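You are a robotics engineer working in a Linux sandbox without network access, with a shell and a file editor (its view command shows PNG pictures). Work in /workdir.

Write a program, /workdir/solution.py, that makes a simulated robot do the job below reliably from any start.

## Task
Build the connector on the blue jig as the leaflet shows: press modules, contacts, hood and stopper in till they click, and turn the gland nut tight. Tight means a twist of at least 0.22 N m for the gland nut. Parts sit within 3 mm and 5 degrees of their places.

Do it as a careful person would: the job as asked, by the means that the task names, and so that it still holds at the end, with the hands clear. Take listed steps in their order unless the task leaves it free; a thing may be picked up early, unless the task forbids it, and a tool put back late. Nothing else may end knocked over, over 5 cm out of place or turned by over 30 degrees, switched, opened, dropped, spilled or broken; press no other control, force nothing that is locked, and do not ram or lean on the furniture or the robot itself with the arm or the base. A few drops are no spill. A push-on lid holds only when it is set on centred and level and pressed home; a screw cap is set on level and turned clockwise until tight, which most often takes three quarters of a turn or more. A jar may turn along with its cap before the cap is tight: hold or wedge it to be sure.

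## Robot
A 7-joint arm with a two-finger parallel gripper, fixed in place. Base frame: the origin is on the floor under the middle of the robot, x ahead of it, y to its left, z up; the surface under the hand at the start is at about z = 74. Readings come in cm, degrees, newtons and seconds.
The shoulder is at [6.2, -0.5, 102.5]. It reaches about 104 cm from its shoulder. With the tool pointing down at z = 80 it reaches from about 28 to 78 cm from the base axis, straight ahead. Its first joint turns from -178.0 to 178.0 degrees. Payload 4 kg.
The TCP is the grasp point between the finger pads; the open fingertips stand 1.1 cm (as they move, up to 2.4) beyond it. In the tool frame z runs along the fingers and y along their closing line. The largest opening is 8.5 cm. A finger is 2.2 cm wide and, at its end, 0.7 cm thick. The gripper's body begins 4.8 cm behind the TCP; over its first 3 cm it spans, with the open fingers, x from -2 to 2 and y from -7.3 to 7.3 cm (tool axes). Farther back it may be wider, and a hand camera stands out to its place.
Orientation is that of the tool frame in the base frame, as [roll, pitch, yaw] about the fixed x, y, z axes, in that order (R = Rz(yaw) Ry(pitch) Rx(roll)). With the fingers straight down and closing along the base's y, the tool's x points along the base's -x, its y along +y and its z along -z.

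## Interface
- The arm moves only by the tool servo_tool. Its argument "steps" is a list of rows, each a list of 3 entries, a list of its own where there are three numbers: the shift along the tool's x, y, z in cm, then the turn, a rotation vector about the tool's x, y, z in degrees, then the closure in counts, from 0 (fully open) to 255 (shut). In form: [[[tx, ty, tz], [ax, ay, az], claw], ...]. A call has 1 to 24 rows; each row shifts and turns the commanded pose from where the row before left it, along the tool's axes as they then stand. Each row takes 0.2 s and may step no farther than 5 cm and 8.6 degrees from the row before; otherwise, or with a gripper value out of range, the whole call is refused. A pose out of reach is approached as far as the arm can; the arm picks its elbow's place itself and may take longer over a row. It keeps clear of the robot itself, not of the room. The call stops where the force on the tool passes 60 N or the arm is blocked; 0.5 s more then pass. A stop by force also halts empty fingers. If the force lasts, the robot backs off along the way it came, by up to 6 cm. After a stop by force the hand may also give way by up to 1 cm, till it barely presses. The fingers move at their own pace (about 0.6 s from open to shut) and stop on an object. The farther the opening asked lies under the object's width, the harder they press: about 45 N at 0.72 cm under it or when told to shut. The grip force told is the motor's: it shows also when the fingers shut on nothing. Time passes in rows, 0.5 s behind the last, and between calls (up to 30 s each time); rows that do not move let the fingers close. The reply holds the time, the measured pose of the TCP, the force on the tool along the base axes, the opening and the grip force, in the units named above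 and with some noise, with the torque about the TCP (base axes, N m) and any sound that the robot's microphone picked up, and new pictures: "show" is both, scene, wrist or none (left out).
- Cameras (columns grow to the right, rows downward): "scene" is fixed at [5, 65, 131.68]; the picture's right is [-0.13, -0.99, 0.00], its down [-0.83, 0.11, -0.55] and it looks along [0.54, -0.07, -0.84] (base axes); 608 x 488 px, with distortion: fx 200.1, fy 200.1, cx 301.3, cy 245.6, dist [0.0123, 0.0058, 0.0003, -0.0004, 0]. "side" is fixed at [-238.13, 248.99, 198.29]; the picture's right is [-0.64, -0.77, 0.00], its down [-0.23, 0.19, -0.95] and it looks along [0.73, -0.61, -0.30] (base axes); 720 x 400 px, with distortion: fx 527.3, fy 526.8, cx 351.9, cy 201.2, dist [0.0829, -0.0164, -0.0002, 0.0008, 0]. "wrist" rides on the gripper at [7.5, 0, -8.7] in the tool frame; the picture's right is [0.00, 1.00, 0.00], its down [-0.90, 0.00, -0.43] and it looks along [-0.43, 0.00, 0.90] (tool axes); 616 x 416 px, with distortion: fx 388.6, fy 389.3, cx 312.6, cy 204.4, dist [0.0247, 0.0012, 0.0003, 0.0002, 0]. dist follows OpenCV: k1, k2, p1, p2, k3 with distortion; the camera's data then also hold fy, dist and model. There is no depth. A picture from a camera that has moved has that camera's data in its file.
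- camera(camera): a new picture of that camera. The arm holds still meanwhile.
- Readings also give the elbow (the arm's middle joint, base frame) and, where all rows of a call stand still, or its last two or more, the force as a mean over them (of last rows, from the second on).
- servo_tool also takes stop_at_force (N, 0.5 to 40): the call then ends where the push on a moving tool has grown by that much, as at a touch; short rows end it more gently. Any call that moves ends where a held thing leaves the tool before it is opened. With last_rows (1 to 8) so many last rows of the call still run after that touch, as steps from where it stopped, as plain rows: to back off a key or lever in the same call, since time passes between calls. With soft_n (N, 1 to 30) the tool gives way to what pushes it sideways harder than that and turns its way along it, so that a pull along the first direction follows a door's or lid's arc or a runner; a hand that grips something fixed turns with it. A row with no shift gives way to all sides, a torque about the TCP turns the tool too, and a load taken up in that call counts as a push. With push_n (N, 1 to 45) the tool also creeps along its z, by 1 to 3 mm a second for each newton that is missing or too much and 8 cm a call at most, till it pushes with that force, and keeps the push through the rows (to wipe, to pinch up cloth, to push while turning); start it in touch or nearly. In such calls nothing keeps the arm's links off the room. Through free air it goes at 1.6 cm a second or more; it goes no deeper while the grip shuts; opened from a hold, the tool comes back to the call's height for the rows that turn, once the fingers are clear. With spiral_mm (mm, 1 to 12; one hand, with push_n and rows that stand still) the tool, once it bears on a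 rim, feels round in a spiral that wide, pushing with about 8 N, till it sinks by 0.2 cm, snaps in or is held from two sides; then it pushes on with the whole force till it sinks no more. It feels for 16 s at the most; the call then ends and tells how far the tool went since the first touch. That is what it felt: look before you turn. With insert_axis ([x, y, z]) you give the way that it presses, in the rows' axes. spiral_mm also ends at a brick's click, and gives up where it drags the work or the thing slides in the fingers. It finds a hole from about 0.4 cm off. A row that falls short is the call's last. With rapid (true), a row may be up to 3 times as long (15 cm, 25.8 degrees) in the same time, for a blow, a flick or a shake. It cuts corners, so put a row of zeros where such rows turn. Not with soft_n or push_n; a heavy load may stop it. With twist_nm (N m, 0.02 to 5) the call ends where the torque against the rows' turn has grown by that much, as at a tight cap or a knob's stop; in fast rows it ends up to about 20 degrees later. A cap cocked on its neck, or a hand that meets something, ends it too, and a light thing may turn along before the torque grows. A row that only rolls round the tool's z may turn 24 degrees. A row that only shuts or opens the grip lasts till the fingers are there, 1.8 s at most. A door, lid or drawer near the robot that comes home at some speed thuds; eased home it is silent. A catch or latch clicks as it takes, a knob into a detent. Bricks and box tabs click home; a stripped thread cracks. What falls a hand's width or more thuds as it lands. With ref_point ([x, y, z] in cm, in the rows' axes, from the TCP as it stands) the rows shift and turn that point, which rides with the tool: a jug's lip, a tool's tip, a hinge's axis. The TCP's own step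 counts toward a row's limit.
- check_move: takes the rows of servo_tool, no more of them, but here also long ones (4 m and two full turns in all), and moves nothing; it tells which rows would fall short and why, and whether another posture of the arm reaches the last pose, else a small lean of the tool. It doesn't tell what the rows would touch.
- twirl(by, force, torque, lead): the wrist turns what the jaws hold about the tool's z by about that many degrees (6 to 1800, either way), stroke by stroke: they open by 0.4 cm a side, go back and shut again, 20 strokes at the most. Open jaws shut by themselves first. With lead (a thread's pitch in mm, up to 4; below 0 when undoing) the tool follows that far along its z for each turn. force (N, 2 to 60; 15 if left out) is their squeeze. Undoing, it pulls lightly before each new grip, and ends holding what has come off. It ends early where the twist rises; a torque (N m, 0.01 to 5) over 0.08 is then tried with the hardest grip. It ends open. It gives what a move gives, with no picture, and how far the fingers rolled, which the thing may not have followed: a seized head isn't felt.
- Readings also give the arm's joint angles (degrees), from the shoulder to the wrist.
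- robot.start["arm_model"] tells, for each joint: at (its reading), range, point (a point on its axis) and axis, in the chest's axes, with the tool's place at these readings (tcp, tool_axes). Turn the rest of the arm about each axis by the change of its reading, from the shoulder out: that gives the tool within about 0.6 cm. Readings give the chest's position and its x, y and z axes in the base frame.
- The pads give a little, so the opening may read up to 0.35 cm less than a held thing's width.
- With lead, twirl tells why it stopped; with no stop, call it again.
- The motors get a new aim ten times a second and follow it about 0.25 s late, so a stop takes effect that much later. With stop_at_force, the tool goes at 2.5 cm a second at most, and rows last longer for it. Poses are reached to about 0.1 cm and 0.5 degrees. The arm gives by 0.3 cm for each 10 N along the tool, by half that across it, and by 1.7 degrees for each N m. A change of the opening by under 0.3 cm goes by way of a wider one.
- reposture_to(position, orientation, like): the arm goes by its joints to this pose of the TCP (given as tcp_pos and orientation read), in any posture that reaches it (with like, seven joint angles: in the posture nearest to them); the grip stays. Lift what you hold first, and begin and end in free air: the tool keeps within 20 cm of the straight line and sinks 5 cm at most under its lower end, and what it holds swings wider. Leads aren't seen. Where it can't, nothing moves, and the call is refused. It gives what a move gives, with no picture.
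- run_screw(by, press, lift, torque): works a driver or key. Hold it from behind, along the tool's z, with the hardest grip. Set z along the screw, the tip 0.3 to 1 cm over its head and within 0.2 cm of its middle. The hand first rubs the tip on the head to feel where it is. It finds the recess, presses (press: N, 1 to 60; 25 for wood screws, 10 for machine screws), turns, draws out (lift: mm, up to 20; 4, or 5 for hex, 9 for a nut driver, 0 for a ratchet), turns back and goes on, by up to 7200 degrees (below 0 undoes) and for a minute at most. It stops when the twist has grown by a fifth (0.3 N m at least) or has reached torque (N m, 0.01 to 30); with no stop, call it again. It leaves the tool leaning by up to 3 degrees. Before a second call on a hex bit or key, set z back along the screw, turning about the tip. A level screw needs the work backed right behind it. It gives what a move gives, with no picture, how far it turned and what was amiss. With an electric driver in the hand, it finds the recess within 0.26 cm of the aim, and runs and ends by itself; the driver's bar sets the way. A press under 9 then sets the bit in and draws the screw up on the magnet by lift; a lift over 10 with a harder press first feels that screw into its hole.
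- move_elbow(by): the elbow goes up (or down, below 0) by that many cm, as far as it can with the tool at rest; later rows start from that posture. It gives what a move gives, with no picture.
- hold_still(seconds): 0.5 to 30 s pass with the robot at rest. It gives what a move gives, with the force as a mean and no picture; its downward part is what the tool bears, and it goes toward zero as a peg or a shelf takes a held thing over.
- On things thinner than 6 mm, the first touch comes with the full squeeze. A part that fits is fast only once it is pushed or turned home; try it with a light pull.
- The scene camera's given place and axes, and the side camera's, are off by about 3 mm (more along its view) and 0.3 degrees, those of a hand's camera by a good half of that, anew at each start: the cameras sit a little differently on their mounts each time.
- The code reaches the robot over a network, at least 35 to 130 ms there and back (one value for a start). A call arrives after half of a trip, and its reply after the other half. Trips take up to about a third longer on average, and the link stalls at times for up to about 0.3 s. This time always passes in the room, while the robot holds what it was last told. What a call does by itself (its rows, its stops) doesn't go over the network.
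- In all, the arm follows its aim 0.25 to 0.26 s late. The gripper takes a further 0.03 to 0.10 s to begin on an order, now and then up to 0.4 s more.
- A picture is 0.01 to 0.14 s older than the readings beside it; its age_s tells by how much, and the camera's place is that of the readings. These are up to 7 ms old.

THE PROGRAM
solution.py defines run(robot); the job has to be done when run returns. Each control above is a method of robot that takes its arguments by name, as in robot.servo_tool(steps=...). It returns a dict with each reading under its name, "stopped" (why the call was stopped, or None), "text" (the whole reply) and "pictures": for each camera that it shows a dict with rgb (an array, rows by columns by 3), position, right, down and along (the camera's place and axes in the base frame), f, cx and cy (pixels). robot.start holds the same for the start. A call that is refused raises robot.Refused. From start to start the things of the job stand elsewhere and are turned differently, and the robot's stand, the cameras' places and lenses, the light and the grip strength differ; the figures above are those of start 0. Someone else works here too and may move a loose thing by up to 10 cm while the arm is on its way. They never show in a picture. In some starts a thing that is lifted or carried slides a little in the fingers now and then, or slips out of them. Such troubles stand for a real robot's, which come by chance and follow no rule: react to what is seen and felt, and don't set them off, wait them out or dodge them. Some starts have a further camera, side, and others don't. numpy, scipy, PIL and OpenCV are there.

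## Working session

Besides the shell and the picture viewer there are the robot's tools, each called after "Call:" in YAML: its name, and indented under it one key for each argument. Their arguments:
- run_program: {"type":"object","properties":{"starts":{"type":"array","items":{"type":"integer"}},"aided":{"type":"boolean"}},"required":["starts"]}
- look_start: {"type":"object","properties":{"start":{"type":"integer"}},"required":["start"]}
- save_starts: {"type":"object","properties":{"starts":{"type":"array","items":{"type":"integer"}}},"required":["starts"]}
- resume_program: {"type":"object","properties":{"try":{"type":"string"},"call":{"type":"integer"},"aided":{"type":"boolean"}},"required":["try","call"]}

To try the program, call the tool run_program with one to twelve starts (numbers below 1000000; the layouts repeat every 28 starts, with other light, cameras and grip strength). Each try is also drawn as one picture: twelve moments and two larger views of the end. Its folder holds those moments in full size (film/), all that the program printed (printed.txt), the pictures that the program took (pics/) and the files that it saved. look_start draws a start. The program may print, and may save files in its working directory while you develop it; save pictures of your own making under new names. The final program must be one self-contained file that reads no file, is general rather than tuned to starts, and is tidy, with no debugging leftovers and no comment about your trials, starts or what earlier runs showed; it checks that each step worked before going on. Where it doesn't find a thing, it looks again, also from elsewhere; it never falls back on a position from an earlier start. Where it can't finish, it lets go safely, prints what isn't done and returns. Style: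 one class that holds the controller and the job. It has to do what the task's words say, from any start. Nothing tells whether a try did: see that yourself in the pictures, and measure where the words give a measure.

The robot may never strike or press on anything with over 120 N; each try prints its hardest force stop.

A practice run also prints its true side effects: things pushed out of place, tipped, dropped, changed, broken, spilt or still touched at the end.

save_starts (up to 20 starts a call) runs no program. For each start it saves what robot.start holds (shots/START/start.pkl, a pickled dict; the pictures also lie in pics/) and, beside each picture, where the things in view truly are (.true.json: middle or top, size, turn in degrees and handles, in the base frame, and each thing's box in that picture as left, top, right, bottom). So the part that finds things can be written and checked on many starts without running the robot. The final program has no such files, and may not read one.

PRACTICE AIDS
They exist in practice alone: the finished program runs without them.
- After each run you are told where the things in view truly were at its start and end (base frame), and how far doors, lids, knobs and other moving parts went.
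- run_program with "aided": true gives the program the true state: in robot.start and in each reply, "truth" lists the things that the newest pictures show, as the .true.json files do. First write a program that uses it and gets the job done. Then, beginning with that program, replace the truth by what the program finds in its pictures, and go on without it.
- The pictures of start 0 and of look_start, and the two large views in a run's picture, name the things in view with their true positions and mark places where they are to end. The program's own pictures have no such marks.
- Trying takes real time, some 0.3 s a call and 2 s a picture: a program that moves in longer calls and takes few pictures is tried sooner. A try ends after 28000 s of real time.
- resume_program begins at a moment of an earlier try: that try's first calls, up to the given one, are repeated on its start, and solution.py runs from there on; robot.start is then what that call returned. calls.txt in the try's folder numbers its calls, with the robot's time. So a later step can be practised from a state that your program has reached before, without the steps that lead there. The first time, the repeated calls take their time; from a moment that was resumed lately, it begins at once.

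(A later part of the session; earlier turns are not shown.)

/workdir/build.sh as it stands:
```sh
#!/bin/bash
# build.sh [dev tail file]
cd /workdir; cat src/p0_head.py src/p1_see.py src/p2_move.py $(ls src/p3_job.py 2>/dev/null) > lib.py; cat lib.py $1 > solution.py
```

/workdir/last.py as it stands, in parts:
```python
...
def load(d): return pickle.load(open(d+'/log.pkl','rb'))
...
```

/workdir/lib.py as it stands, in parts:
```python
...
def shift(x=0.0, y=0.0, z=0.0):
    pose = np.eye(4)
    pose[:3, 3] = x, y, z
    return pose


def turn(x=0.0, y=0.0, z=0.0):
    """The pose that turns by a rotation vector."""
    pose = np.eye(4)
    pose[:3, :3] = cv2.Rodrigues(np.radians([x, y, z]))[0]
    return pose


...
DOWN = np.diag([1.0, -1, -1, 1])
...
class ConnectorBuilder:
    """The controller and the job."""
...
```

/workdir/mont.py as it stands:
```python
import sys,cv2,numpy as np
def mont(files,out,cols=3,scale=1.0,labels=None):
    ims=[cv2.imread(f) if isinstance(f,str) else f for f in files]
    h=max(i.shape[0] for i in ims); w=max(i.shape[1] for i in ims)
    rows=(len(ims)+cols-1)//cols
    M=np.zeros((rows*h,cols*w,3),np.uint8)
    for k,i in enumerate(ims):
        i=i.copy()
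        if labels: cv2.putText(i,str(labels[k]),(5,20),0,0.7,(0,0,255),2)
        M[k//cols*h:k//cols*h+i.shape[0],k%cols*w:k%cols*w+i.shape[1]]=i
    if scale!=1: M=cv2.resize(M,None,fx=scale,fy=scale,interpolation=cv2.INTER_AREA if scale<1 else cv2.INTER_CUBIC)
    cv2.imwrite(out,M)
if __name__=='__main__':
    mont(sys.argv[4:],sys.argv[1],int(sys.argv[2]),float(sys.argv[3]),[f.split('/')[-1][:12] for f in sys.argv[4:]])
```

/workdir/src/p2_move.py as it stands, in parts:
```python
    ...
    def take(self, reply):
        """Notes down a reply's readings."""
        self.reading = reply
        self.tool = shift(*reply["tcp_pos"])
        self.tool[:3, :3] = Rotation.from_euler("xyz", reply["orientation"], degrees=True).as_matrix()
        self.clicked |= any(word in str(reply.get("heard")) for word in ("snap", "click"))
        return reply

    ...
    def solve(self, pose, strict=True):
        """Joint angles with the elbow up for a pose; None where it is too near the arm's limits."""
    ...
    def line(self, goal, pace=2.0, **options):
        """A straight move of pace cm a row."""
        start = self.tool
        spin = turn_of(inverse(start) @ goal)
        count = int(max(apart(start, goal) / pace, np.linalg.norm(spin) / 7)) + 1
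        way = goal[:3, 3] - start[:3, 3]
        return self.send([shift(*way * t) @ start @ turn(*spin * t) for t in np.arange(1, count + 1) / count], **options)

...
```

Call:
run_program:
  starts: [1,2,4,5,7,8,10,11,12,13,14,15]
  aided: true

```text
start 1: the program crashed; ended at 2 s after 2 calls; force stops 0; side effects: none; picture: runs/016_start1/film.png
truly, at the start (base frame, cm): connector jig middle [25.8, 29.8, 75.4], turned -22.0 degrees; connector housing middle [60.7, 1.2, 78.1], turned -43.0 degrees; housing gasket middle [54.9, -5.1, 76.5], turned -43.0 degrees; rubber grommet middle [9.1, 59.0, 78.0], turned -45.0 degrees; orange module middle [18.3, 48.3, 79.0], turned 12.0 degrees; power contact middle [5.4, 55.3, 76.7], turned -45.0 degrees; white module middle [12.7, 62.6, 79.0], turned -45.0 degrees; power contact middle [5.4, 47.9, 76.7], turned -45.0 degrees; power contact middle [9.1, 51.6, 76.7], turned -45.0 degrees; blue module middle [20.9, 55.8, 79.0], turned -135.0 degrees; power contact middle [9.1, 44.3, 76.7], turned -45.0 degrees; power contact middle [12.7, 47.9, 76.7], turned -45.0 degrees; green module middle [16.4, 59.0, 79.0], turned -45.0 degrees; power contact middle [12.7, 40.6, 76.7], turned -45.0 degrees; power contact middle [16.4, 44.3, 76.7], turned -45.0 degrees; connector hood middle [66.6, 7.5, 80.2], turned -43.0 degrees
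truly, at the end (base frame, cm): connector jig middle [25.8, 29.8, 75.4], turned -22.0 degrees; connector housing middle [60.7, 1.2, 78.1], turned -43.0 degrees; housing gasket middle [54.9, -5.1, 76.5], turned -43.0 degrees; rubber grommet middle [9.1, 59.0, 78.0], turned -45.0 degrees; orange module middle [18.3, 48.3, 79.0], turned 12.0 degrees; power contact middle [5.4, 55.3, 76.7], turned -45.0 degrees; white module middle [12.7, 62.6, 79.0], turned -45.0 degrees; power contact middle [5.4, 47.9, 76.7], turned -45.0 degrees; power contact middle [9.1, 51.6, 76.7], turned -45.0 degrees; blue module middle [20.9, 55.8, 79.0], turned -135.0 degrees; power contact middle [9.1, 44.3, 76.7], turned -45.0 degrees; power contact middle [12.7, 47.9, 76.7], turned -45.0 degrees; green module middle [16.4, 59.0, 79.0], turned -45.0 degrees; power contact middle [12.7, 40.6, 76.7], turned -45.0 degrees; power contact middle [16.4, 44.3, 76.7], turned -45.0 degrees; connector hood middle [66.6, 7.5, 80.2], turned -43.0 degrees
Traceback (most recent call last):
  File "solution.py", line 778, in run
    v=d.survey(); print(len(v),d.table[:2,3].round(1),round(heading(d.table[:3,0]),1),d.table_size.round(1),d.reading['joint angles'])
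  File "solution.py", line 733, in survey
    views = [self.overlook(start)]
             ~~~~~~~~~~~~~^^^^^^^
  File "solution.py", line 718, in overlook
    self.take(self.robot.reposture_to(position=pose[:3, 3].tolist(), orientation=angles.tolist(),
              ~~~~~~~~~~~~~~~~~~~~~~~^^^^^^^^^^^^^^^^^^^^^^^^^^^^^^^^^^^^^^^^^^^^^^^^^^^^^^^^^^^^
Refused: it found no way there; nothing moved

start 2: the program crashed; ended at 15 s after 8 calls; force stops 0; side effects: none; picture: runs/016_start2/film.png
truly, at the start (base frame, cm): connector jig middle [30.6, 32.9, 75.4], turned 18.0 degrees; connector housing middle [72.2, 8.5, 78.1], turned -36.0 degrees; housing gasket middle [67.2, 1.6, 76.5], turned -36.0 degrees; orange module middle [29.0, 65.6, 79.0], turned -89.0 degrees; white module middle [25.0, 69.8, 79.0], turned -49.0 degrees; blue module middle [35.3, 58.1, 79.0], turned -49.0 degrees; green module middle [28.4, 55.5, 79.0], turned -135.0 degrees; connector hood middle [77.3, 15.5, 80.2], turned -36.0 degrees; gland nut middle [26.2, 60.5, 78.0], turned -49.0 degrees; connector shell rest middle [72.2, 8.5, 75.1], turned -36.0 degrees; connector leaflet middle [54.4, 40.2, 87.3], turned -45.0 degrees
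truly, at the end (base frame, cm): connector jig middle [30.6, 32.9, 75.4], turned 18.0 degrees; connector housing middle [72.2, 8.5, 78.1], turned -36.0 degrees; rubber grommet middle [21.1, 66.4, 78.0], turned -49.0 degrees; orange module middle [29.0, 65.6, 79.0], turned -89.0 degrees; power contact middle [13.3, 59.5, 76.7], turned -49.0 degrees; power contact middle [17.2, 63.0, 76.7], turned -49.0 degrees; white module middle [25.0, 69.8, 79.0], turned -49.0 degrees; power contact middle [16.7, 55.6, 76.7], turned -49.0 degrees; power contact middle [20.6, 59.0, 76.7], turned -49.0 degrees; blue module middle [35.3, 58.1, 79.0], turned -49.0 degrees; power contact middle [20.1, 51.7, 76.7], turned -49.0 degrees; power contact middle [24.0, 55.1, 76.7], turned -49.0 degrees; green module middle [28.4, 55.5, 79.0], turned -135.0 degrees; power contact middle [23.5, 47.8, 76.7], turned -49.0 degrees; power contact middle [27.5, 51.2, 76.7], turned -49.0 degrees; connector hood middle [77.3, 15.5, 80.2], turned -36.0 degrees
Traceback (most recent call last):
  File "solution.py", line 778, in run
    v=d.survey(); print(len(v),d.table[:2,3].round(1),round(heading(d.table[:3,0]),1),d.table_size.round(1),d.reading['joint angles'])
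  File "solution.py", line 744, in survey
    views.append(self.overlook(azimuth))
                 ~~~~~~~~~~~~~^^^^^^^^^
  File "solution.py", line 718, in overlook
    self.take(self.robot.reposture_to(position=pose[:3, 3].tolist(), orientation=angles.tolist(),
              ~~~~~~~~~~~~~~~~~~~~~~~^^^^^^^^^^^^^^^^^^^^^^^^^^^^^^^^^^^^^^^^^^^^^^^^^^^^^^^^^^^^
Refused: it found no way there; nothing moved

start 4: the program crashed; ended at 11 s after 6 calls; force stops 0; side effects: none; picture: runs/016_start4/film.png
truly, at the start (base frame, cm): connector jig middle [45.0, 17.3, 75.4], turned 14.0 degrees; connector housing middle [70.9, 6.6, 78.1], turned -54.0 degrees; housing gasket middle [63.9, 1.6, 76.5], turned -54.0 degrees; orange module middle [26.3, 55.1, 79.0], turned -44.0 degrees; white module middle [18.8, 62.3, 79.0], turned -44.0 degrees; blue module middle [27.3, 47.9, 79.0], turned -133.0 degrees; green module middle [22.6, 58.7, 79.0], turned -44.0 degrees; connector hood middle [77.9, 11.7, 80.2], turned -54.0 degrees; gland nut middle [20.8, 53.2, 78.0], turned -44.0 degrees; connector leaflet middle [54.3, 40.0, 87.3], turned -46.0 degrees; connector parts block middle [19.0, 51.3, 75.6], turned -44.0 degrees
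truly, at the end (base frame, cm): connector jig middle [45.0, 17.3, 75.4], turned 14.0 degrees; connector housing middle [70.9, 6.6, 78.1], turned -54.0 degrees; housing gasket middle [63.9, 1.6, 76.5], turned -54.0 degrees; rubber grommet middle [15.2, 58.6, 78.0], turned -44.0 degrees; orange module middle [26.3, 55.1, 79.0], turned -44.0 degrees; power contact middle [8.0, 51.1, 76.7], turned -44.0 degrees; power contact middle [11.6, 54.8, 76.7], turned -44.0 degrees; white module middle [18.8, 62.3, 79.0], turned -44.0 degrees; power contact middle [11.8, 47.5, 76.7], turned -44.0 degrees; power contact middle [15.4, 51.2, 76.7], turned -44.0 degrees; blue module middle [27.3, 47.9, 79.0], turned -133.0 degrees; power contact middle [15.5, 43.9, 76.7], turned -44.0 degrees; power contact middle [19.1, 47.6, 76.7], turned -44.0 degrees; green module middle [22.6, 58.7, 79.0], turned -44.0 degrees; power contact middle [19.3, 40.3, 76.7], turned -44.0 degrees; power contact middle [22.9, 44.0, 76.7], turned -44.0 degrees
Traceback (most recent call last):
  File "solution.py", line 778, in run
    v=d.survey(); print(len(v),d.table[:2,3].round(1),round(heading(d.table[:3,0]),1),d.table_size.round(1),d.reading['joint angles'])
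  File "solution.py", line 744, in survey
    views.append(self.overlook(azimuth))
                 ~~~~~~~~~~~~~^^^^^^^^^
  File "solution.py", line 718, in overlook
    self.take(self.robot.reposture_to(position=pose[:3, 3].tolist(), orientation=angles.tolist(),
              ~~~~~~~~~~~~~~~~~~~~~~~^^^^^^^^^^^^^^^^^^^^^^^^^^^^^^^^^^^^^^^^^^^^^^^^^^^^^^^^^^^^
Refused: it found no way there; nothing moved

start 5: the program crashed; ended at 2 s after 2 calls; force stops 0; side effects: none; picture: runs/016_start5/film.png
truly, at the start (base frame, cm): connector jig middle [33.1, 40.3, 75.4], turned -44.0 degrees; connector housing middle [70.3, 20.3, 78.1], turned -32.0 degrees; housing gasket middle [65.7, 13.0, 76.5], turned -32.0 degrees; rubber grommet middle [9.6, 71.4, 78.0], turned -41.0 degrees; orange module middle [20.9, 68.4, 79.0], turned -41.0 degrees; power contact middle [2.8, 63.6, 76.7], turned -41.0 degrees; power contact middle [6.2, 67.5, 76.7], turned -41.0 degrees; white module middle [13.0, 75.3, 79.0], turned -41.0 degrees; power contact middle [6.7, 60.2, 76.7], turned -41.0 degrees; power contact middle [10.1, 64.1, 76.7], turned -41.0 degrees; blue module middle [19.1, 62.2, 79.0], turned 51.0 degrees; power contact middle [10.6, 56.7, 76.7], turned -41.0 degrees; power contact middle [14.0, 60.6, 76.7], turned -41.0 degrees; green module middle [17.0, 71.9, 79.0], turned -41.0 degrees; power contact middle [14.5, 53.3, 76.7], turned -41.0 degrees; power contact middle [17.9, 57.2, 76.7], turned -41.0 degrees
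truly, at the end (base frame, cm): connector jig middle [33.1, 40.3, 75.4], turned -44.0 degrees; connector housing middle [70.3, 20.3, 78.1], turned -32.0 degrees; housing gasket middle [65.7, 13.0, 76.5], turned -32.0 degrees; rubber grommet middle [9.6, 71.4, 78.0], turned -41.0 degrees; orange module middle [20.9, 68.4, 79.0], turned -41.0 degrees; power contact middle [2.8, 63.6, 76.7], turned -41.0 degrees; power contact middle [6.2, 67.5, 76.7], turned -41.0 degrees; white module middle [13.0, 75.3, 79.0], turned -41.0 degrees; power contact middle [6.7, 60.2, 76.7], turned -41.0 degrees; power contact middle [10.1, 64.1, 76.7], turned -41.0 degrees; blue module middle [19.1, 62.2, 79.0], turned 51.0 degrees; power contact middle [10.6, 56.7, 76.7], turned -41.0 degrees; power contact middle [14.0, 60.6, 76.7], turned -41.0 degrees; green module middle [17.0, 71.9, 79.0], turned -41.0 degrees; power contact middle [14.5, 53.3, 76.7], turned -41.0 degrees; power contact middle [17.9, 57.2, 76.7], turned -41.0 degrees
Traceback (most recent call last):
  File "solution.py", line 778, in run
    v=d.survey(); print(len(v),d.table[:2,3].round(1),round(heading(d.table[:3,0]),1),d.table_size.round(1),d.reading['joint angles'])
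  File "solution.py", line 733, in survey
    views = [self.overlook(start)]
             ~~~~~~~~~~~~~^^^^^^^
  File "solution.py", line 718, in overlook
    self.take(self.robot.reposture_to(position=pose[:3, 3].tolist(), orientation=angles.tolist(),
              ~~~~~~~~~~~~~~~~~~~~~~~^^^^^^^^^^^^^^^^^^^^^^^^^^^^^^^^^^^^^^^^^^^^^^^^^^^^^^^^^^^^
Refused: it found no way there; nothing moved

start 7: the program ran to its end; ended at 19 s after 11 calls; force stops 0; side effects: none; picture: runs/016_start7/film.png
truly, at the start (base frame, cm): connector jig middle [41.2, 6.3, 75.4], turned 74.0 degrees; connector housing middle [55.4, -24.5, 78.1], turned -85.0 degrees; housing gasket middle [46.9, -25.2, 76.5], turned -85.0 degrees; rubber grommet middle [52.5, 53.8, 78.0], turned -90.0 degrees; orange module middle [57.8, 43.4, 79.0], turned -90.0 degrees; power contact middle [42.1, 53.7, 76.7], turned -90.0 degrees; power contact middle [47.3, 53.7, 76.7], turned -90.0 degrees; white module middle [57.7, 53.8, 79.0], turned -90.0 degrees; power contact middle [42.2, 48.5, 76.7], turned -90.0 degrees; power contact middle [47.4, 48.5, 76.7], turned -90.0 degrees; blue module middle [57.8, 38.2, 79.0], turned -90.0 degrees; power contact middle [42.2, 43.3, 76.7], turned -90.0 degrees; power contact middle [47.4, 43.3, 76.7], turned -90.0 degrees; green module middle [57.8, 48.6, 79.0], turned -90.0 degrees; power contact middle [42.2, 38.1, 76.7], turned -90.0 degrees; power contact middle [47.4, 38.1, 76.7], turned -90.0 degrees
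truly, at the end (base frame, cm): connector jig middle [41.2, 6.3, 75.4], turned 74.0 degrees; connector housing middle [55.4, -24.5, 78.1], turned -85.0 degrees; housing gasket middle [46.9, -25.2, 76.5], turned -85.0 degrees; rubber grommet middle [52.5, 53.8, 78.0], turned -90.0 degrees; orange module middle [57.8, 43.4, 79.0], turned -90.0 degrees; power contact middle [42.1, 53.7, 76.7], turned -90.0 degrees; power contact middle [47.3, 53.7, 76.7], turned -90.0 degrees; white module middle [57.7, 53.8, 79.0], turned -90.0 degrees; power contact middle [42.2, 48.5, 76.7], turned -90.0 degrees; power contact middle [47.4, 48.5, 76.7], turned -90.0 degrees; blue module middle [57.8, 38.2, 79.0], turned -90.0 degrees; power contact middle [42.2, 43.3, 76.7], turned -90.0 degrees; power contact middle [47.4, 43.3, 76.7], turned -90.0 degrees; green module middle [57.8, 48.6, 79.0], turned -90.0 degrees; power contact middle [42.2, 38.1, 76.7], turned -90.0 degrees; power contact middle [47.4, 38.1, 76.7], turned -90.0 degrees
5 [55. 10.] 0.0 [ 45. 100.] [-43.7, -3.7, 4.9, 81.8, 0.2, 69.0, 0.0]

start 8: the program crashed; ended at 9 s after 4 calls; force stops 0; side effects: none; picture: runs/016_start8/film.png
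truly, at the start (base frame, cm): connector jig middle [45.5, 24.7, 75.4], turned -147.0 degrees; connector housing middle [66.4, 7.7, 78.1], turned -38.0 degrees; housing gasket middle [61.1, 1.0, 76.5], turned -38.0 degrees; orange module middle [24.6, 61.6, 79.0], turned -43.0 degrees; white module middle [17.0, 68.7, 79.0], turned -43.0 degrees; blue module middle [25.9, 55.8, 79.0], turned -140.0 degrees; green module middle [20.8, 65.1, 79.0], turned -43.0 degrees; connector hood middle [75.7, 20.2, 78.0], turned -46.0 degrees; gland nut middle [19.1, 59.6, 78.0], turned -43.0 degrees; gland stopper middle [27.9, 38.5, 75.3], turned 35.0 degrees; connector leaflet middle [54.4, 47.3, 87.3], turned -45.0 degrees; connector parts block middle [17.3, 57.7, 75.6], turned -43.0 degrees; connector shell rest middle [66.4, 7.7, 75.1], turned -38.0 degrees
truly, at the end (base frame, cm): connector jig middle [45.5, 24.7, 75.4], turned -147.0 degrees; connector housing middle [66.4, 7.7, 78.1], turned -38.0 degrees; housing gasket middle [61.1, 1.0, 76.5], turned -38.0 degrees; rubber grommet middle [13.4, 64.9, 78.0], turned -43.0 degrees; orange module middle [24.6, 61.6, 79.0], turned -43.0 degrees; power contact middle [6.3, 57.3, 76.7], turned -43.0 degrees; power contact middle [9.9, 61.1, 76.7], turned -43.0 degrees; white module middle [17.0, 68.7, 79.0], turned -43.0 degrees; power contact middle [10.1, 53.8, 76.7], turned -43.0 degrees; power contact middle [13.6, 57.6, 76.7], turned -43.0 degrees; blue module middle [25.9, 55.8, 79.0], turned -140.0 degrees; power contact middle [13.9, 50.2, 76.7], turned -43.0 degrees; power contact middle [17.4, 54.0, 76.7], turned -43.0 degrees; green module middle [20.8, 65.1, 79.0], turned -43.0 degrees; power contact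 middle [21.2, 50.4, 76.7], turned -43.0 degrees; connector hood middle [75.7, 20.2, 78.0], turned -46.0 degrees
Traceback (most recent call last):
  File "solution.py", line 778, in run
    v=d.survey(); print(len(v),d.table[:2,3].round(1),round(heading(d.table[:3,0]),1),d.table_size.round(1),d.reading['joint angles'])
  File "solution.py", line 744, in survey
    views.append(self.overlook(azimuth))
                 ~~~~~~~~~~~~~^^^^^^^^^
  File "solution.py", line 718, in overlook
    self.take(self.robot.reposture_to(position=pose[:3, 3].tolist(), orientation=angles.tolist(),
              ~~~~~~~~~~~~~~~~~~~~~~~^^^^^^^^^^^^^^^^^^^^^^^^^^^^^^^^^^^^^^^^^^^^^^^^^^^^^^^^^^^^
Refused: it found no way there; nothing moved

start 10: the program ran to its end; ended at 20 s after 11 calls; force stops 0; side effects: none; picture: runs/016_start10/film.png
truly, at the start (base frame, cm): connector jig middle [37.2, -3.8, 75.4], turned 120.0 degrees; connector housing middle [46.5, -30.2, 78.1], turned -101.0 degrees; housing gasket middle [38.1, -28.6, 76.5], turned -101.0 degrees; rubber grommet middle [47.4, 47.3, 78.0], turned -101.0 degrees; orange module middle [50.5, 36.1, 79.0], turned -101.0 degrees; power contact middle [42.3, 48.4, 76.7], turned -101.0 degrees; white module middle [52.5, 46.3, 79.0], turned -101.0 degrees; power contact middle [41.3, 43.3, 76.7], turned -101.0 degrees; blue module middle [49.4, 31.0, 79.0], turned -101.0 degrees; power contact middle [40.3, 38.2, 76.7], turned -101.0 degrees; green module middle [51.5, 41.2, 79.0], turned -101.0 degrees; power contact middle [39.2, 33.1, 76.7], turned -101.0 degrees; connector hood middle [62.6, -36.7, 78.7], turned 118.0 degrees; gland nut middle [45.9, 39.7, 78.0], turned -101.0 degrees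; gland stopper middle [43.0, 10.5, 75.3], turned 28.0 degrees; connector parts block middle [43.3, 40.2, 75.6], turned -101.0 degrees
truly, at the end (base frame, cm): connector jig middle [37.2, -3.8, 75.4], turned 120.0 degrees; connector housing middle [46.5, -30.2, 78.1], turned -101.0 degrees; housing gasket middle [38.1, -28.6, 76.5], turned -101.0 degrees; white module middle [52.5, 46.3, 79.0], turned -101.0 degrees; blue module middle [49.4, 31.0, 79.0], turned -101.0 degrees; green module middle [51.5, 41.2, 79.0], turned -101.0 degrees; connector hood middle [62.6, -36.7, 78.7], turned 118.0 degrees
5 [50.  5.] 0.0 [ 45. 100.] [-41.5, -4.0, 7.1, 82.2, 0.5, 68.4, -0.1]

start 11: the program crashed; ended at 2 s after 2 calls; force stops 0; side effects: none; picture: runs/016_start11/film.png
truly, at the start (base frame, cm): connector jig middle [31.5, 38.5, 75.4], turned -45.0 degrees; connector housing middle [59.2, 15.6, 78.1], turned -54.0 degrees; housing gasket middle [52.3, 10.5, 76.5], turned -54.0 degrees; rubber grommet middle [6.2, 74.9, 78.0], turned -43.0 degrees; orange module middle [17.3, 71.6, 79.0], turned -43.0 degrees; power contact middle [-0.9, 67.3, 76.7], turned -43.0 degrees; power contact middle [2.6, 71.1, 76.7], turned -43.0 degrees; white module middle [9.7, 78.7, 79.0], turned -43.0 degrees; power contact middle [2.9, 63.7, 76.7], turned -43.0 degrees; power contact middle [6.4, 67.5, 76.7], turned -43.0 degrees; blue module middle [15.6, 65.9, 79.0], turned -107.0 degrees; power contact middle [6.7, 60.2, 76.7], turned -43.0 degrees; power contact middle [10.2, 64.0, 76.7], turned -43.0 degrees; green module middle [13.5, 75.2, 79.0], turned -43.0 degrees; power contact middle [10.5, 56.7, 76.7], turned -43.0 degrees;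 power contact middle [14.1, 60.5, 76.7], turned -43.0 degrees
truly, at the end (base frame, cm): connector jig middle [31.5, 38.5, 75.4], turned -45.0 degrees; connector housing middle [59.2, 15.6, 78.1], turned -54.0 degrees; housing gasket middle [52.3, 10.5, 76.5], turned -54.0 degrees; rubber grommet middle [6.2, 74.9, 78.0], turned -43.0 degrees; orange module middle [17.3, 71.6, 79.0], turned -43.0 degrees; power contact middle [-0.9, 67.3, 76.7], turned -43.0 degrees; power contact middle [2.6, 71.1, 76.7], turned -43.0 degrees; white module middle [9.7, 78.7, 79.0], turned -43.0 degrees; power contact middle [2.9, 63.7, 76.7], turned -43.0 degrees; power contact middle [6.4, 67.5, 76.7], turned -43.0 degrees; blue module middle [15.6, 65.9, 79.0], turned -107.0 degrees; power contact middle [6.7, 60.2, 76.7], turned -43.0 degrees; power contact middle [10.2, 64.0, 76.7], turned -43.0 degrees; green module middle [13.5, 75.2, 79.0], turned -43.0 degrees; power contact middle [10.5, 56.7, 76.7], turned -43.0 degrees; power contact middle [14.1, 60.5, 76.7], turned -43.0 degrees
Traceback (most recent call last):
  File "solution.py", line 778, in run
    v=d.survey(); print(len(v),d.table[:2,3].round(1),round(heading(d.table[:3,0]),1),d.table_size.round(1),d.reading['joint angles'])
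  File "solution.py", line 733, in survey
    views = [self.overlook(start)]
             ~~~~~~~~~~~~~^^^^^^^
  File "solution.py", line 718, in overlook
    self.take(self.robot.reposture_to(position=pose[:3, 3].tolist(), orientation=angles.tolist(),
              ~~~~~~~~~~~~~~~~~~~~~~~^^^^^^^^^^^^^^^^^^^^^^^^^^^^^^^^^^^^^^^^^^^^^^^^^^^^^^^^^^^^
Refused: it found no way there; nothing moved

start 12: the program crashed; ended at 12 s after 6 calls; force stops 0; side effects: none; picture: runs/016_start12/film.png
truly, at the start (base frame, cm): connector jig middle [39.1, 36.5, 75.4], turned 122.0 degrees; connector housing middle [59.1, 19.3, 78.1], turned -42.0 degrees; housing gasket middle [53.3, 12.9, 76.5], turned -42.0 degrees; rubber grommet middle [5.9, 73.6, 78.0], turned -36.0 degrees; orange module middle [17.3, 65.4, 79.0], turned 42.0 degrees; power contact middle [-0.2, 65.1, 76.7], turned -36.0 degrees; power contact middle [2.8, 69.4, 76.7], turned -36.0 degrees; white module middle [8.9, 77.8, 79.0], turned -36.0 degrees; power contact middle [4.0, 62.1, 76.7], turned -36.0 degrees; power contact middle [7.1, 66.3, 76.7], turned -36.0 degrees; blue module middle [21.6, 68.7, 79.0], turned -36.0 degrees; power contact middle [8.3, 59.1, 76.7], turned -36.0 degrees; power contact middle [11.3, 63.3, 76.7], turned -36.0 degrees; green module middle [13.1, 74.8, 79.0], turned -36.0 degrees; connector hood middle [64.8, 25.7, 80.2], turned -42.0 degrees; gland nut middle [12.2, 69.1, 78.0], turned -36.0 degrees
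truly, at the end (base frame, cm): connector jig middle [39.1, 36.5, 75.4], turned 122.0 degrees; connector housing middle [59.1, 19.3, 78.1], turned -42.0 degrees; housing gasket middle [53.3, 12.9, 76.5], turned -42.0 degrees; rubber grommet middle [5.9, 73.6, 78.0], turned -36.0 degrees; orange module middle [17.3, 65.4, 79.0], turned 42.0 degrees; power contact middle [-0.2, 65.1, 76.7], turned -36.0 degrees; power contact middle [2.8, 69.4, 76.7], turned -36.0 degrees; white module middle [8.9, 77.8, 79.0], turned -36.0 degrees; power contact middle [4.0, 62.1, 76.7], turned -36.0 degrees; power contact middle [7.1, 66.3, 76.7], turned -36.0 degrees; blue module middle [21.6, 68.7, 79.0], turned -36.0 degrees; power contact middle [8.3, 59.1, 76.7], turned -36.0 degrees; power contact middle [11.3, 63.3, 76.7], turned -36.0 degrees; green module middle [13.1, 74.8, 79.0], turned -36.0 degrees; power contact middle [12.5, 56.1, 76.7], turned -36.0 degrees; power contact middle [15.5, 60.3, 76.7], turned -36.0 degrees
Traceback (most recent call last):
  File "solution.py", line 778, in run
    v=d.survey(); print(len(v),d.table[:2,3].round(1),round(heading(d.table[:3,0]),1),d.table_size.round(1),d.reading['joint angles'])
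  File "solution.py", line 744, in survey
    views.append(self.overlook(azimuth))
                 ~~~~~~~~~~~~~^^^^^^^^^
  File "solution.py", line 718, in overlook
    self.take(self.robot.reposture_to(position=pose[:3, 3].tolist(), orientation=angles.tolist(),
              ~~~~~~~~~~~~~~~~~~~~~~~^^^^^^^^^^^^^^^^^^^^^^^^^^^^^^^^^^^^^^^^^^^^^^^^^^^^^^^^^^^^
Refused: it found no way there; nothing moved

start 13: the program crashed; ended at 11 s after 6 calls; force stops 0; side effects: none; picture: runs/016_start13/film.png
truly, at the start (base frame, cm): connector jig middle [29.4, 36.2, 75.4], turned 151.0 degrees; connector housing middle [46.8, 23.6, 75.9], turned 98.0 degrees; housing gasket middle [60.2, 1.1, 76.5], turned -48.0 degrees; orange module middle [24.7, 66.0, 79.0], turned -35.0 degrees; white module middle [16.1, 72.0, 79.0], turned -35.0 degrees; blue module middle [28.9, 63.1, 79.0], turned -35.0 degrees; connector hood middle [72.8, 12.8, 80.2], turned -48.0 degrees; gland nut middle [16.7, 63.8, 78.0], turned 38.0 degrees; connector shell rest middle [66.5, 6.9, 75.1], turned -48.0 degrees; connector leaflet middle [53.6, 45.7, 87.3], turned -45.0 degrees
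truly, at the end (base frame, cm): connector jig middle [29.4, 36.2, 75.4], turned 151.0 degrees; connector housing middle [46.8, 23.6, 75.9], turned 98.0 degrees; housing gasket middle [60.2, 1.1, 76.5], turned -48.0 degrees; rubber grommet middle [13.2, 67.7, 78.0], turned -35.0 degrees; orange module middle [24.7, 66.0, 79.0], turned -35.0 degrees; power contact middle [7.2, 59.1, 76.7], turned -35.0 degrees; power contact middle [10.2, 63.4, 76.7], turned -35.0 degrees; white module middle [16.1, 72.0, 79.0], turned -35.0 degrees; power contact middle [11.5, 56.2, 76.7], turned -35.0 degrees; power contact middle [14.5, 60.4, 76.7], turned -35.0 degrees; blue module middle [28.9, 63.1, 79.0], turned -35.0 degrees; power contact middle [15.8, 53.2, 76.7], turned -35.0 degrees; power contact middle [18.8, 57.5, 76.7], turned -35.0 degrees; green module middle [20.4, 69.0, 79.0], turned -35.0 degrees; power contact middle [20.1, 50.2, 76.7], turned -35.0 degrees; power contact middle [23.0, 54.5, 76.7], turned -35.0 degrees
Traceback (most recent call last):
  File "solution.py", line 778, in run
    v=d.survey(); print(len(v),d.table[:2,3].round(1),round(heading(d.table[:3,0]),1),d.table_size.round(1),d.reading['joint angles'])
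  File "solution.py", line 744, in survey
    views.append(self.overlook(azimuth))
                 ~~~~~~~~~~~~~^^^^^^^^^
  File "solution.py", line 718, in overlook
    self.take(self.robot.reposture_to(position=pose[:3, 3].tolist(), orientation=angles.tolist(),
              ~~~~~~~~~~~~~~~~~~~~~~~^^^^^^^^^^^^^^^^^^^^^^^^^^^^^^^^^^^^^^^^^^^^^^^^^^^^^^^^^^^^
Refused: it found no way there; nothing moved

start 14: the program ran to its end; ended at 21 s after 11 calls; force stops 0; side effects: none; picture: runs/016_start14/film.png
truly, at the start (base frame, cm): connector jig middle [39.0, 7.7, 75.4], turned -119.0 degrees; connector housing middle [44.4, -35.3, 78.1], turned -97.0 degrees; housing gasket middle [35.9, -34.2, 76.5], turned -97.0 degrees; orange module middle [48.0, 31.8, 79.0], turned -89.0 degrees; white module middle [47.8, 42.2, 79.0], turned -89.0 degrees; blue module middle [48.1, 26.6, 79.0], turned -89.0 degrees; green module middle [47.9, 37.0, 79.0], turned -89.0 degrees; power contact middle [37.7, 26.5, 76.7], turned -89.0 degrees; connector hood middle [61.8, -36.1, 78.7], turned 41.0 degrees; gland nut middle [42.7, 34.4, 78.0], turned -89.0 degrees; connector leaflet middle [61.1, 0.0, 87.3], turned -88.0 degrees
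truly, at the end (base frame, cm): connector jig middle [39.0, 7.7, 75.4], turned -119.0 degrees; connector housing middle [44.4, -35.3, 78.1], turned -97.0 degrees; housing gasket middle [35.9, -34.2, 76.5], turned -97.0 degrees; orange module middle [48.0, 31.8, 79.0], turned -89.0 degrees; white module middle [47.8, 42.2, 79.0], turned -89.0 degrees; blue module middle [48.1, 26.6, 79.0], turned -89.0 degrees; green module middle [47.9, 37.0, 79.0], turned -89.0 degrees; connector hood middle [61.8, -36.1, 78.7], turned 41.0 degrees; gland nut middle [42.7, 34.4, 78.0], turned -89.0 degrees
5 [50.  0.] 0.0 [ 45. 100.] [-51.7, -3.6, 0.8, 81.8, -0.4, 68.9, 0.7]

start 15: the program crashed; ended at 12 s after 6 calls; force stops 0; side effects: none; picture: runs/016_start15/film.png
truly, at the start (base frame, cm): connector jig middle [28.5, 34.4, 75.4], turned -60.0 degrees; connector housing middle [61.0, 18.6, 78.1], turned -36.0 degrees; housing gasket middle [55.9, 11.7, 76.5], turned -36.0 degrees; orange module middle [16.6, 65.9, 79.0], turned -45.0 degrees; white module middle [9.2, 73.3, 79.0], turned -45.0 degrees; blue module middle [20.2, 62.2, 79.0], turned -45.0 degrees; green module middle [12.9, 69.6, 79.0], turned -45.0 degrees; connector hood middle [74.5, 30.7, 78.5], turned -64.0 degrees; gland nut middle [11.0, 64.1, 78.0], turned -45.0 degrees; connector shell rest middle [61.0, 18.6, 75.1], turned -36.0 degrees; connector leaflet middle [43.8, 50.8, 87.3], turned -45.0 degrees
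truly, at the end (base frame, cm): connector jig middle [28.5, 34.4, 75.4], turned -60.0 degrees; connector housing middle [61.0, 18.6, 78.1], turned -36.0 degrees; housing gasket middle [55.9, 11.7, 76.5], turned -36.0 degrees; rubber grommet middle [5.5, 69.6, 78.0], turned -45.0 degrees; orange module middle [16.6, 65.9, 79.0], turned -45.0 degrees; power contact middle [-1.8, 62.2, 76.7], turned -45.0 degrees; power contact middle [1.9, 65.9, 76.7], turned -45.0 degrees; white module middle [9.2, 73.3, 79.0], turned -45.0 degrees; power contact middle [1.9, 58.5, 76.7], turned -45.0 degrees; power contact middle [5.5, 62.2, 76.7], turned -45.0 degrees; blue module middle [20.2, 62.2, 79.0], turned -45.0 degrees; power contact middle [5.5, 54.9, 76.7], turned -45.0 degrees; power contact middle [9.2, 58.5, 76.7], turned -45.0 degrees; green module middle [12.9, 69.6, 79.0], turned -45.0 degrees; power contact middle [9.2, 51.2, 76.7], turned -45.0 degrees; power contact middle [12.9, 54.9, 76.7], turned -45.0 degrees
Traceback (most recent call last):
  File "solution.py", line 778, in run
    v=d.survey(); print(len(v),d.table[:2,3].round(1),round(heading(d.table[:3,0]),1),d.table_size.round(1),d.reading['joint angles'])
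  File "solution.py", line 744, in survey
    views.append(self.overlook(azimuth))
                 ~~~~~~~~~~~~~^^^^^^^^^
  File "solution.py", line 718, in overlook
    self.take(self.robot.reposture_to(position=pose[:3, 3].tolist(), orientation=angles.tolist(),
              ~~~~~~~~~~~~~~~~~~~~~~~^^^^^^^^^^^^^^^^^^^^^^^^^^^^^^^^^^^^^^^^^^^^^^^^^^^^^^^^^^^^
Refused: it found no way there; nothing moved
```

```bash
cd /workdir; python - <<'E'
import glob,pickle,numpy as np
for d in sorted(glob.glob('runs/016*'),key=lambda s:int(s.split('start')[1])):
    L=pickle.load(open(d+'/log.pkl','rb')); s=L['start']
    p=np.array(s['tcp_pos']); sh=np.array(s['chest position'])+s['arm_model']['point'][0]
    az=np.degrees(np.arctan2(p[1]-sh[1],p[0]-sh[0]))
    k=int(d.split('start')[1]); st=pickle.load(open(f'shots/{k}/start.pkl','rb'))
    print(d,round(az),[round(l['reading']['joint angles'][0]) for l in L['log']],np.round(sh,1),np.round(st['pictures']['scene']['position']), s['joint angles'])
E
```

```text
runs/016_start1 81 [] [ 6.  -0.  89.6] [-334.  129.  217.] [80.6, 19.1, 0.3, 89.9, -0.1, 70.9, 99.7]
runs/016_start2 10 [7, 29, 61] [ 6.   0.  89.6] [-331.  113.  223.] [-25.0, 26.8, -53.2, 89.7, 22.0, 74.5, 148.8]
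runs/016_start4 42 [39, 64] [ 6.   0.  89.6] [-356.  149.  228.] [35.9, 15.2, -8.0, 82.4, 2.1, 82.5, 136.0]
runs/016_start5 94 [] [ 6.   0.  89.6] [-343.  125.  210.] [93.3, 22.7, -1.3, 85.7, 0.5, 71.5, 85.3]
runs/016_start7 32 [24, 52, 7, -20, -44] [ 6.  -0.  89.6] [ 22.  50. 132.] [19.0, 21.2, -20.3, 74.1, 7.2, 85.9, 141.5]
runs/016_start8 44 [43] [ 6.  -0.  89.6] [-343.  102.  210.] [40.1, 18.8, -5.0, 93.8, 1.6, 67.4, 134.5]
runs/016_start10 32 [29, 51, 5, -19, -42] [ 6.  -0.  89.6] [-162.  338.  199.] [22.0, 27.0, -16.3, 75.4, 7.5, 78.6, 142.0]
runs/016_start11 83 [] [ 6.   0.  89.7] [ 40.  65. 148.] [81.7, 25.5, -1.5, 84.8, 0.7, 69.7, 96.7]
runs/016_start12 26 [23, 49] [ 6.  -0.  89.6] [ 22.  65. 132.] [2.3, 15.6, -32.1, 84.6, 8.3, 82.2, 145.4]
runs/016_start13 14 [9, 36] [ 6.   0.  89.6] [-337.  120.  199.] [-31.6, 25.9, -71.1, 83.2, 24.4, 88.0, 141.5]
runs/016_start14 2 [-2, 21, 47, -21, -52] [ 6.   0.  89.6] [-191.  307.  214.] [-46.8, 40.2, -93.1, 85.7, 40.3, 95.3, 137.2]
runs/016_start15 22 [18, 44] [ 6.   0.  89.6] [-348.  118.  214.] [-20.9, 23.3, -63.7, 83.8, 20.8, 85.7, 137.6]
```

```bash
cd /workdir; python mont.py tmp/a.png 3 1 shots/1/pics/*side.png shots/1/pics/*scene.png shots/5/pics/*scene.png shots/4/pics/*scene.png shots/13/pics/*scene.png shots/15/pics/*scene.png 2>&1 || python mont.py tmp/a.png 3 1 shots/1/pics/*scene.png shots/5/pics/*scene.png shots/4/pics/*scene.png shots/13/pics/*scene.png shots/15/pics/*scene.png start0/pics/000_side.png; ls runs/016_start1 runs/016_start1/film
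```

```text
runs/016_start1:
calls.txt
film
film.png
log.pkl
pics
printed.txt
solution.py

runs/016_start1/film:
00_0s.png
01_0s.png
02_0s.png
03_0s.png
04_0s.png
05_0s.png
06_2s.png
07_2s.png
08_2s.png
09_2s.png
10_2s.png
11_2s.png
```

View /workdir/runs/015_start0/film.png

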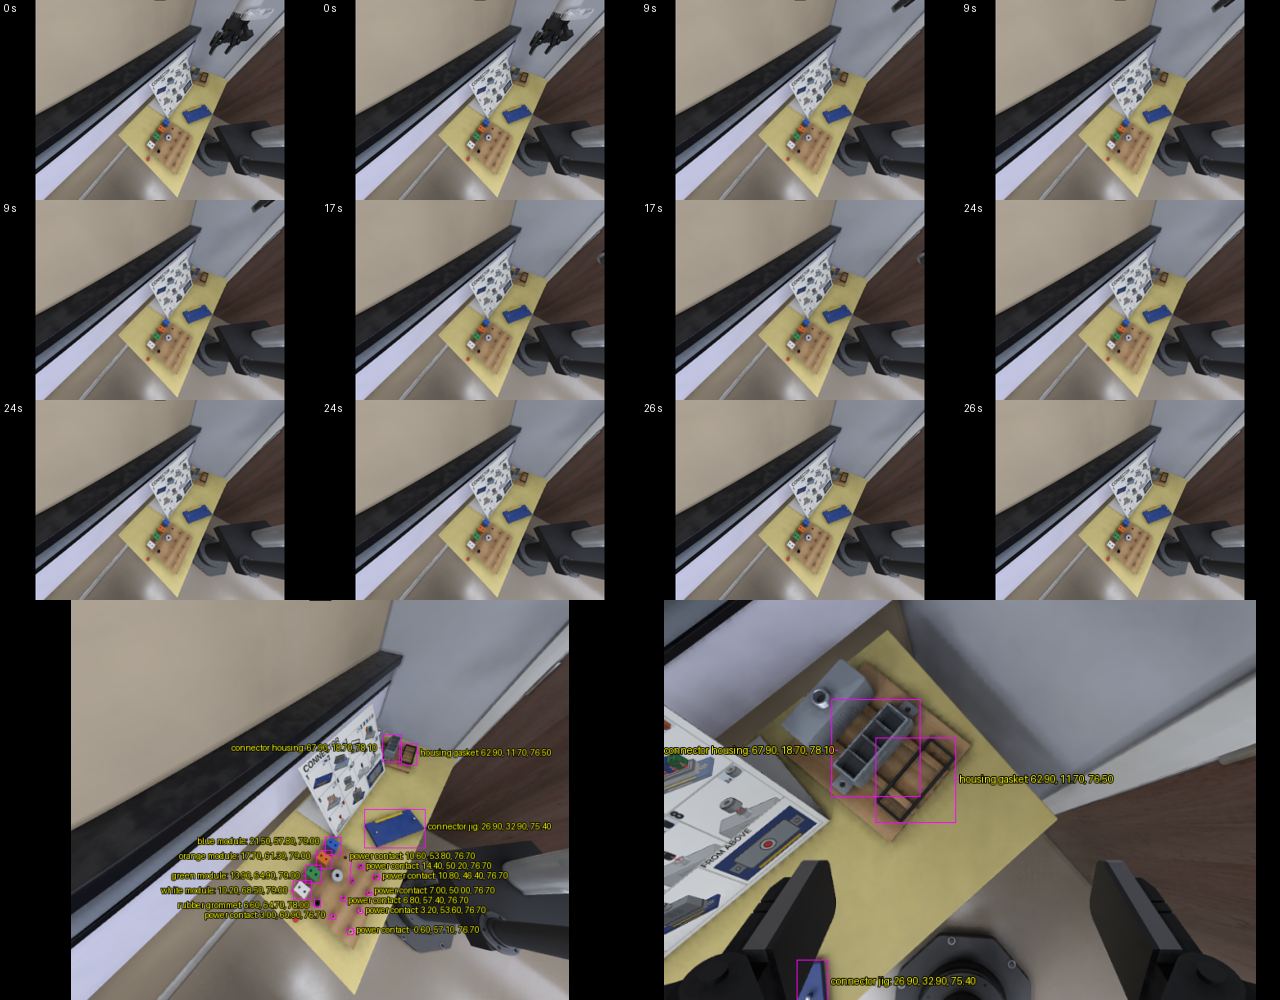

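```bash
cd /workdir; cat > dev_probe.py <<'E'

def run(robot):
    d=ConnectorBuilder(robot)
    d.line(shift(z=max(0, 112 - d.tool[2, 3])) @ d.tool, 3)
    for az,r,h,p in [(81,45,51,33),(81,45,45,33),(81,45,38,33),(81,45,38,10),(81,50,45,20),(81,55,45,30),(60,45,51,33),(66,45,51,33),(72,45,51,33),(100,45,51,33),(120,45,51,33),(120,45,40,10),(81,45,60,33)]:
        pose = shift(*d.shoulder[:2], 74 + h) @ turn(z=az) @ shift(x=r) @ turn(y=-p) @ DOWN
        angles = Rotation.from_matrix(pose[:3, :3]).as_euler("xyz", degrees=True)
        for like in (d.solve(pose, strict=False).tolist(),):
            try:
                d.take(robot.reposture_to(position=pose[:3, 3].tolist(), orientation=angles.tolist(),like=like)); print(az,r,h,p,'ok',d.reading['joint angles'])
            except robot.Refused as e: print(az,r,h,p,e,np.round(like))
E
./build.sh dev_probe.py
```

```text
(no output)
```

Call:
run_program:
  starts: [1]

```text
start 1: the program ran to its end; ended at 17 s after 14 calls; force stops 0; side effects: none; picture: runs/017_start1/film.png
truly, at the start (base frame, cm): connector jig middle [25.8, 29.8, 75.4], turned -22.0 degrees; connector housing middle [60.7, 1.2, 78.1], turned -43.0 degrees; housing gasket middle [54.9, -5.1, 76.5], turned -43.0 degrees; rubber grommet middle [9.1, 59.0, 78.0], turned -45.0 degrees; orange module middle [18.3, 48.3, 79.0], turned 12.0 degrees; power contact middle [5.4, 55.3, 76.7], turned -45.0 degrees; white module middle [12.7, 62.6, 79.0], turned -45.0 degrees; power contact middle [5.4, 47.9, 76.7], turned -45.0 degrees; power contact middle [9.1, 51.6, 76.7], turned -45.0 degrees; blue module middle [20.9, 55.8, 79.0], turned -135.0 degrees; power contact middle [9.1, 44.3, 76.7], turned -45.0 degrees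; power contact middle [12.7, 47.9, 76.7], turned -45.0 degrees; green module middle [16.4, 59.0, 79.0], turned -45.0 degrees; power contact middle [12.7, 40.6, 76.7], turned -45.0 degrees; power contact middle [16.4, 44.3, 76.7], turned -45.0 degrees; connector hood middle [66.6, 7.5, 80.2], turned -43.0 degrees
truly, at the end (base frame, cm): connector jig middle [25.8, 29.8, 75.4], turned -22.0 degrees; connector housing middle [60.7, 1.2, 78.1], turned -43.0 degrees; housing gasket middle [54.9, -5.1, 76.5], turned -43.0 degrees; rubber grommet middle [9.1, 59.0, 78.0], turned -45.0 degrees; orange module middle [18.3, 48.3, 79.0], turned 12.0 degrees; power contact middle [1.7, 51.6, 76.7], turned -45.0 degrees; power contact middle [5.4, 55.3, 76.7], turned -45.0 degrees; white module middle [12.7, 62.6, 79.0], turned -45.0 degrees; power contact middle [5.4, 47.9, 76.7], turned -45.0 degrees; power contact middle [9.1, 51.6, 76.7], turned -45.0 degrees; blue module middle [20.9, 55.8, 79.0], turned -135.0 degrees; power contact middle [9.1, 44.3, 76.7], turned -45.0 degrees; power contact middle [12.7, 47.9, 76.7], turned -45.0 degrees; green module middle [16.4, 59.0, 79.0], turned -45.0 degrees; power contact middle [12.7, 40.6, 76.7], turned -45.0 degrees; power contact middle [16.4, 44.3, 76.7], turned -45.0 degrees
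81 45 51 33 it found no way there; nothing moved [81. -4.  0. 82. -0. 69.  0.]
81 45 45 33 ok [81.9, -4.4, 1.1, 93.3, -0.1, 58.3, 0.5]
81 45 38 33 ok [80.8, -3.4, 0.1, 105.2, -0.3, 45.4, 0.6]
81 45 38 10 ok [80.7, 11.0, -0.1, 81.4, -0.1, 77.2, 0.3]
81 50 45 20 ok [80.3, 11.5, -0.7, 70.5, 0.1, 78.1, 0.0]
81 55 45 30 ok [79.9, 11.4, -1.3, 74.7, 0.4, 64.1, -0.1]
60 45 51 33 ok [58.6, -3.6, -0.9, 81.6, -0.4, 68.9, 0.4]
66 45 51 33 ok [61.2, -3.5, -4.2, 81.6, -0.6, 68.9, 0.7]
72 45 51 33 it found no way there; nothing moved [72. -4.  0. 82. -0. 69.  0.]
100 45 51 33 it found no way there; nothing moved [100.  -4.   0.  82.  -0.  69.   0.]
120 45 51 33 it found no way there; nothing moved [120.  -4.   0.  82.  -0.  69.   0.]
120 45 40 10 it found no way there; nothing moved [120.  11.   0.  77.  -0.  81.   0.]
81 45 60 33 it found no way there; nothing moved [81.  1.  0. 60. -0. 86.  0.]
```

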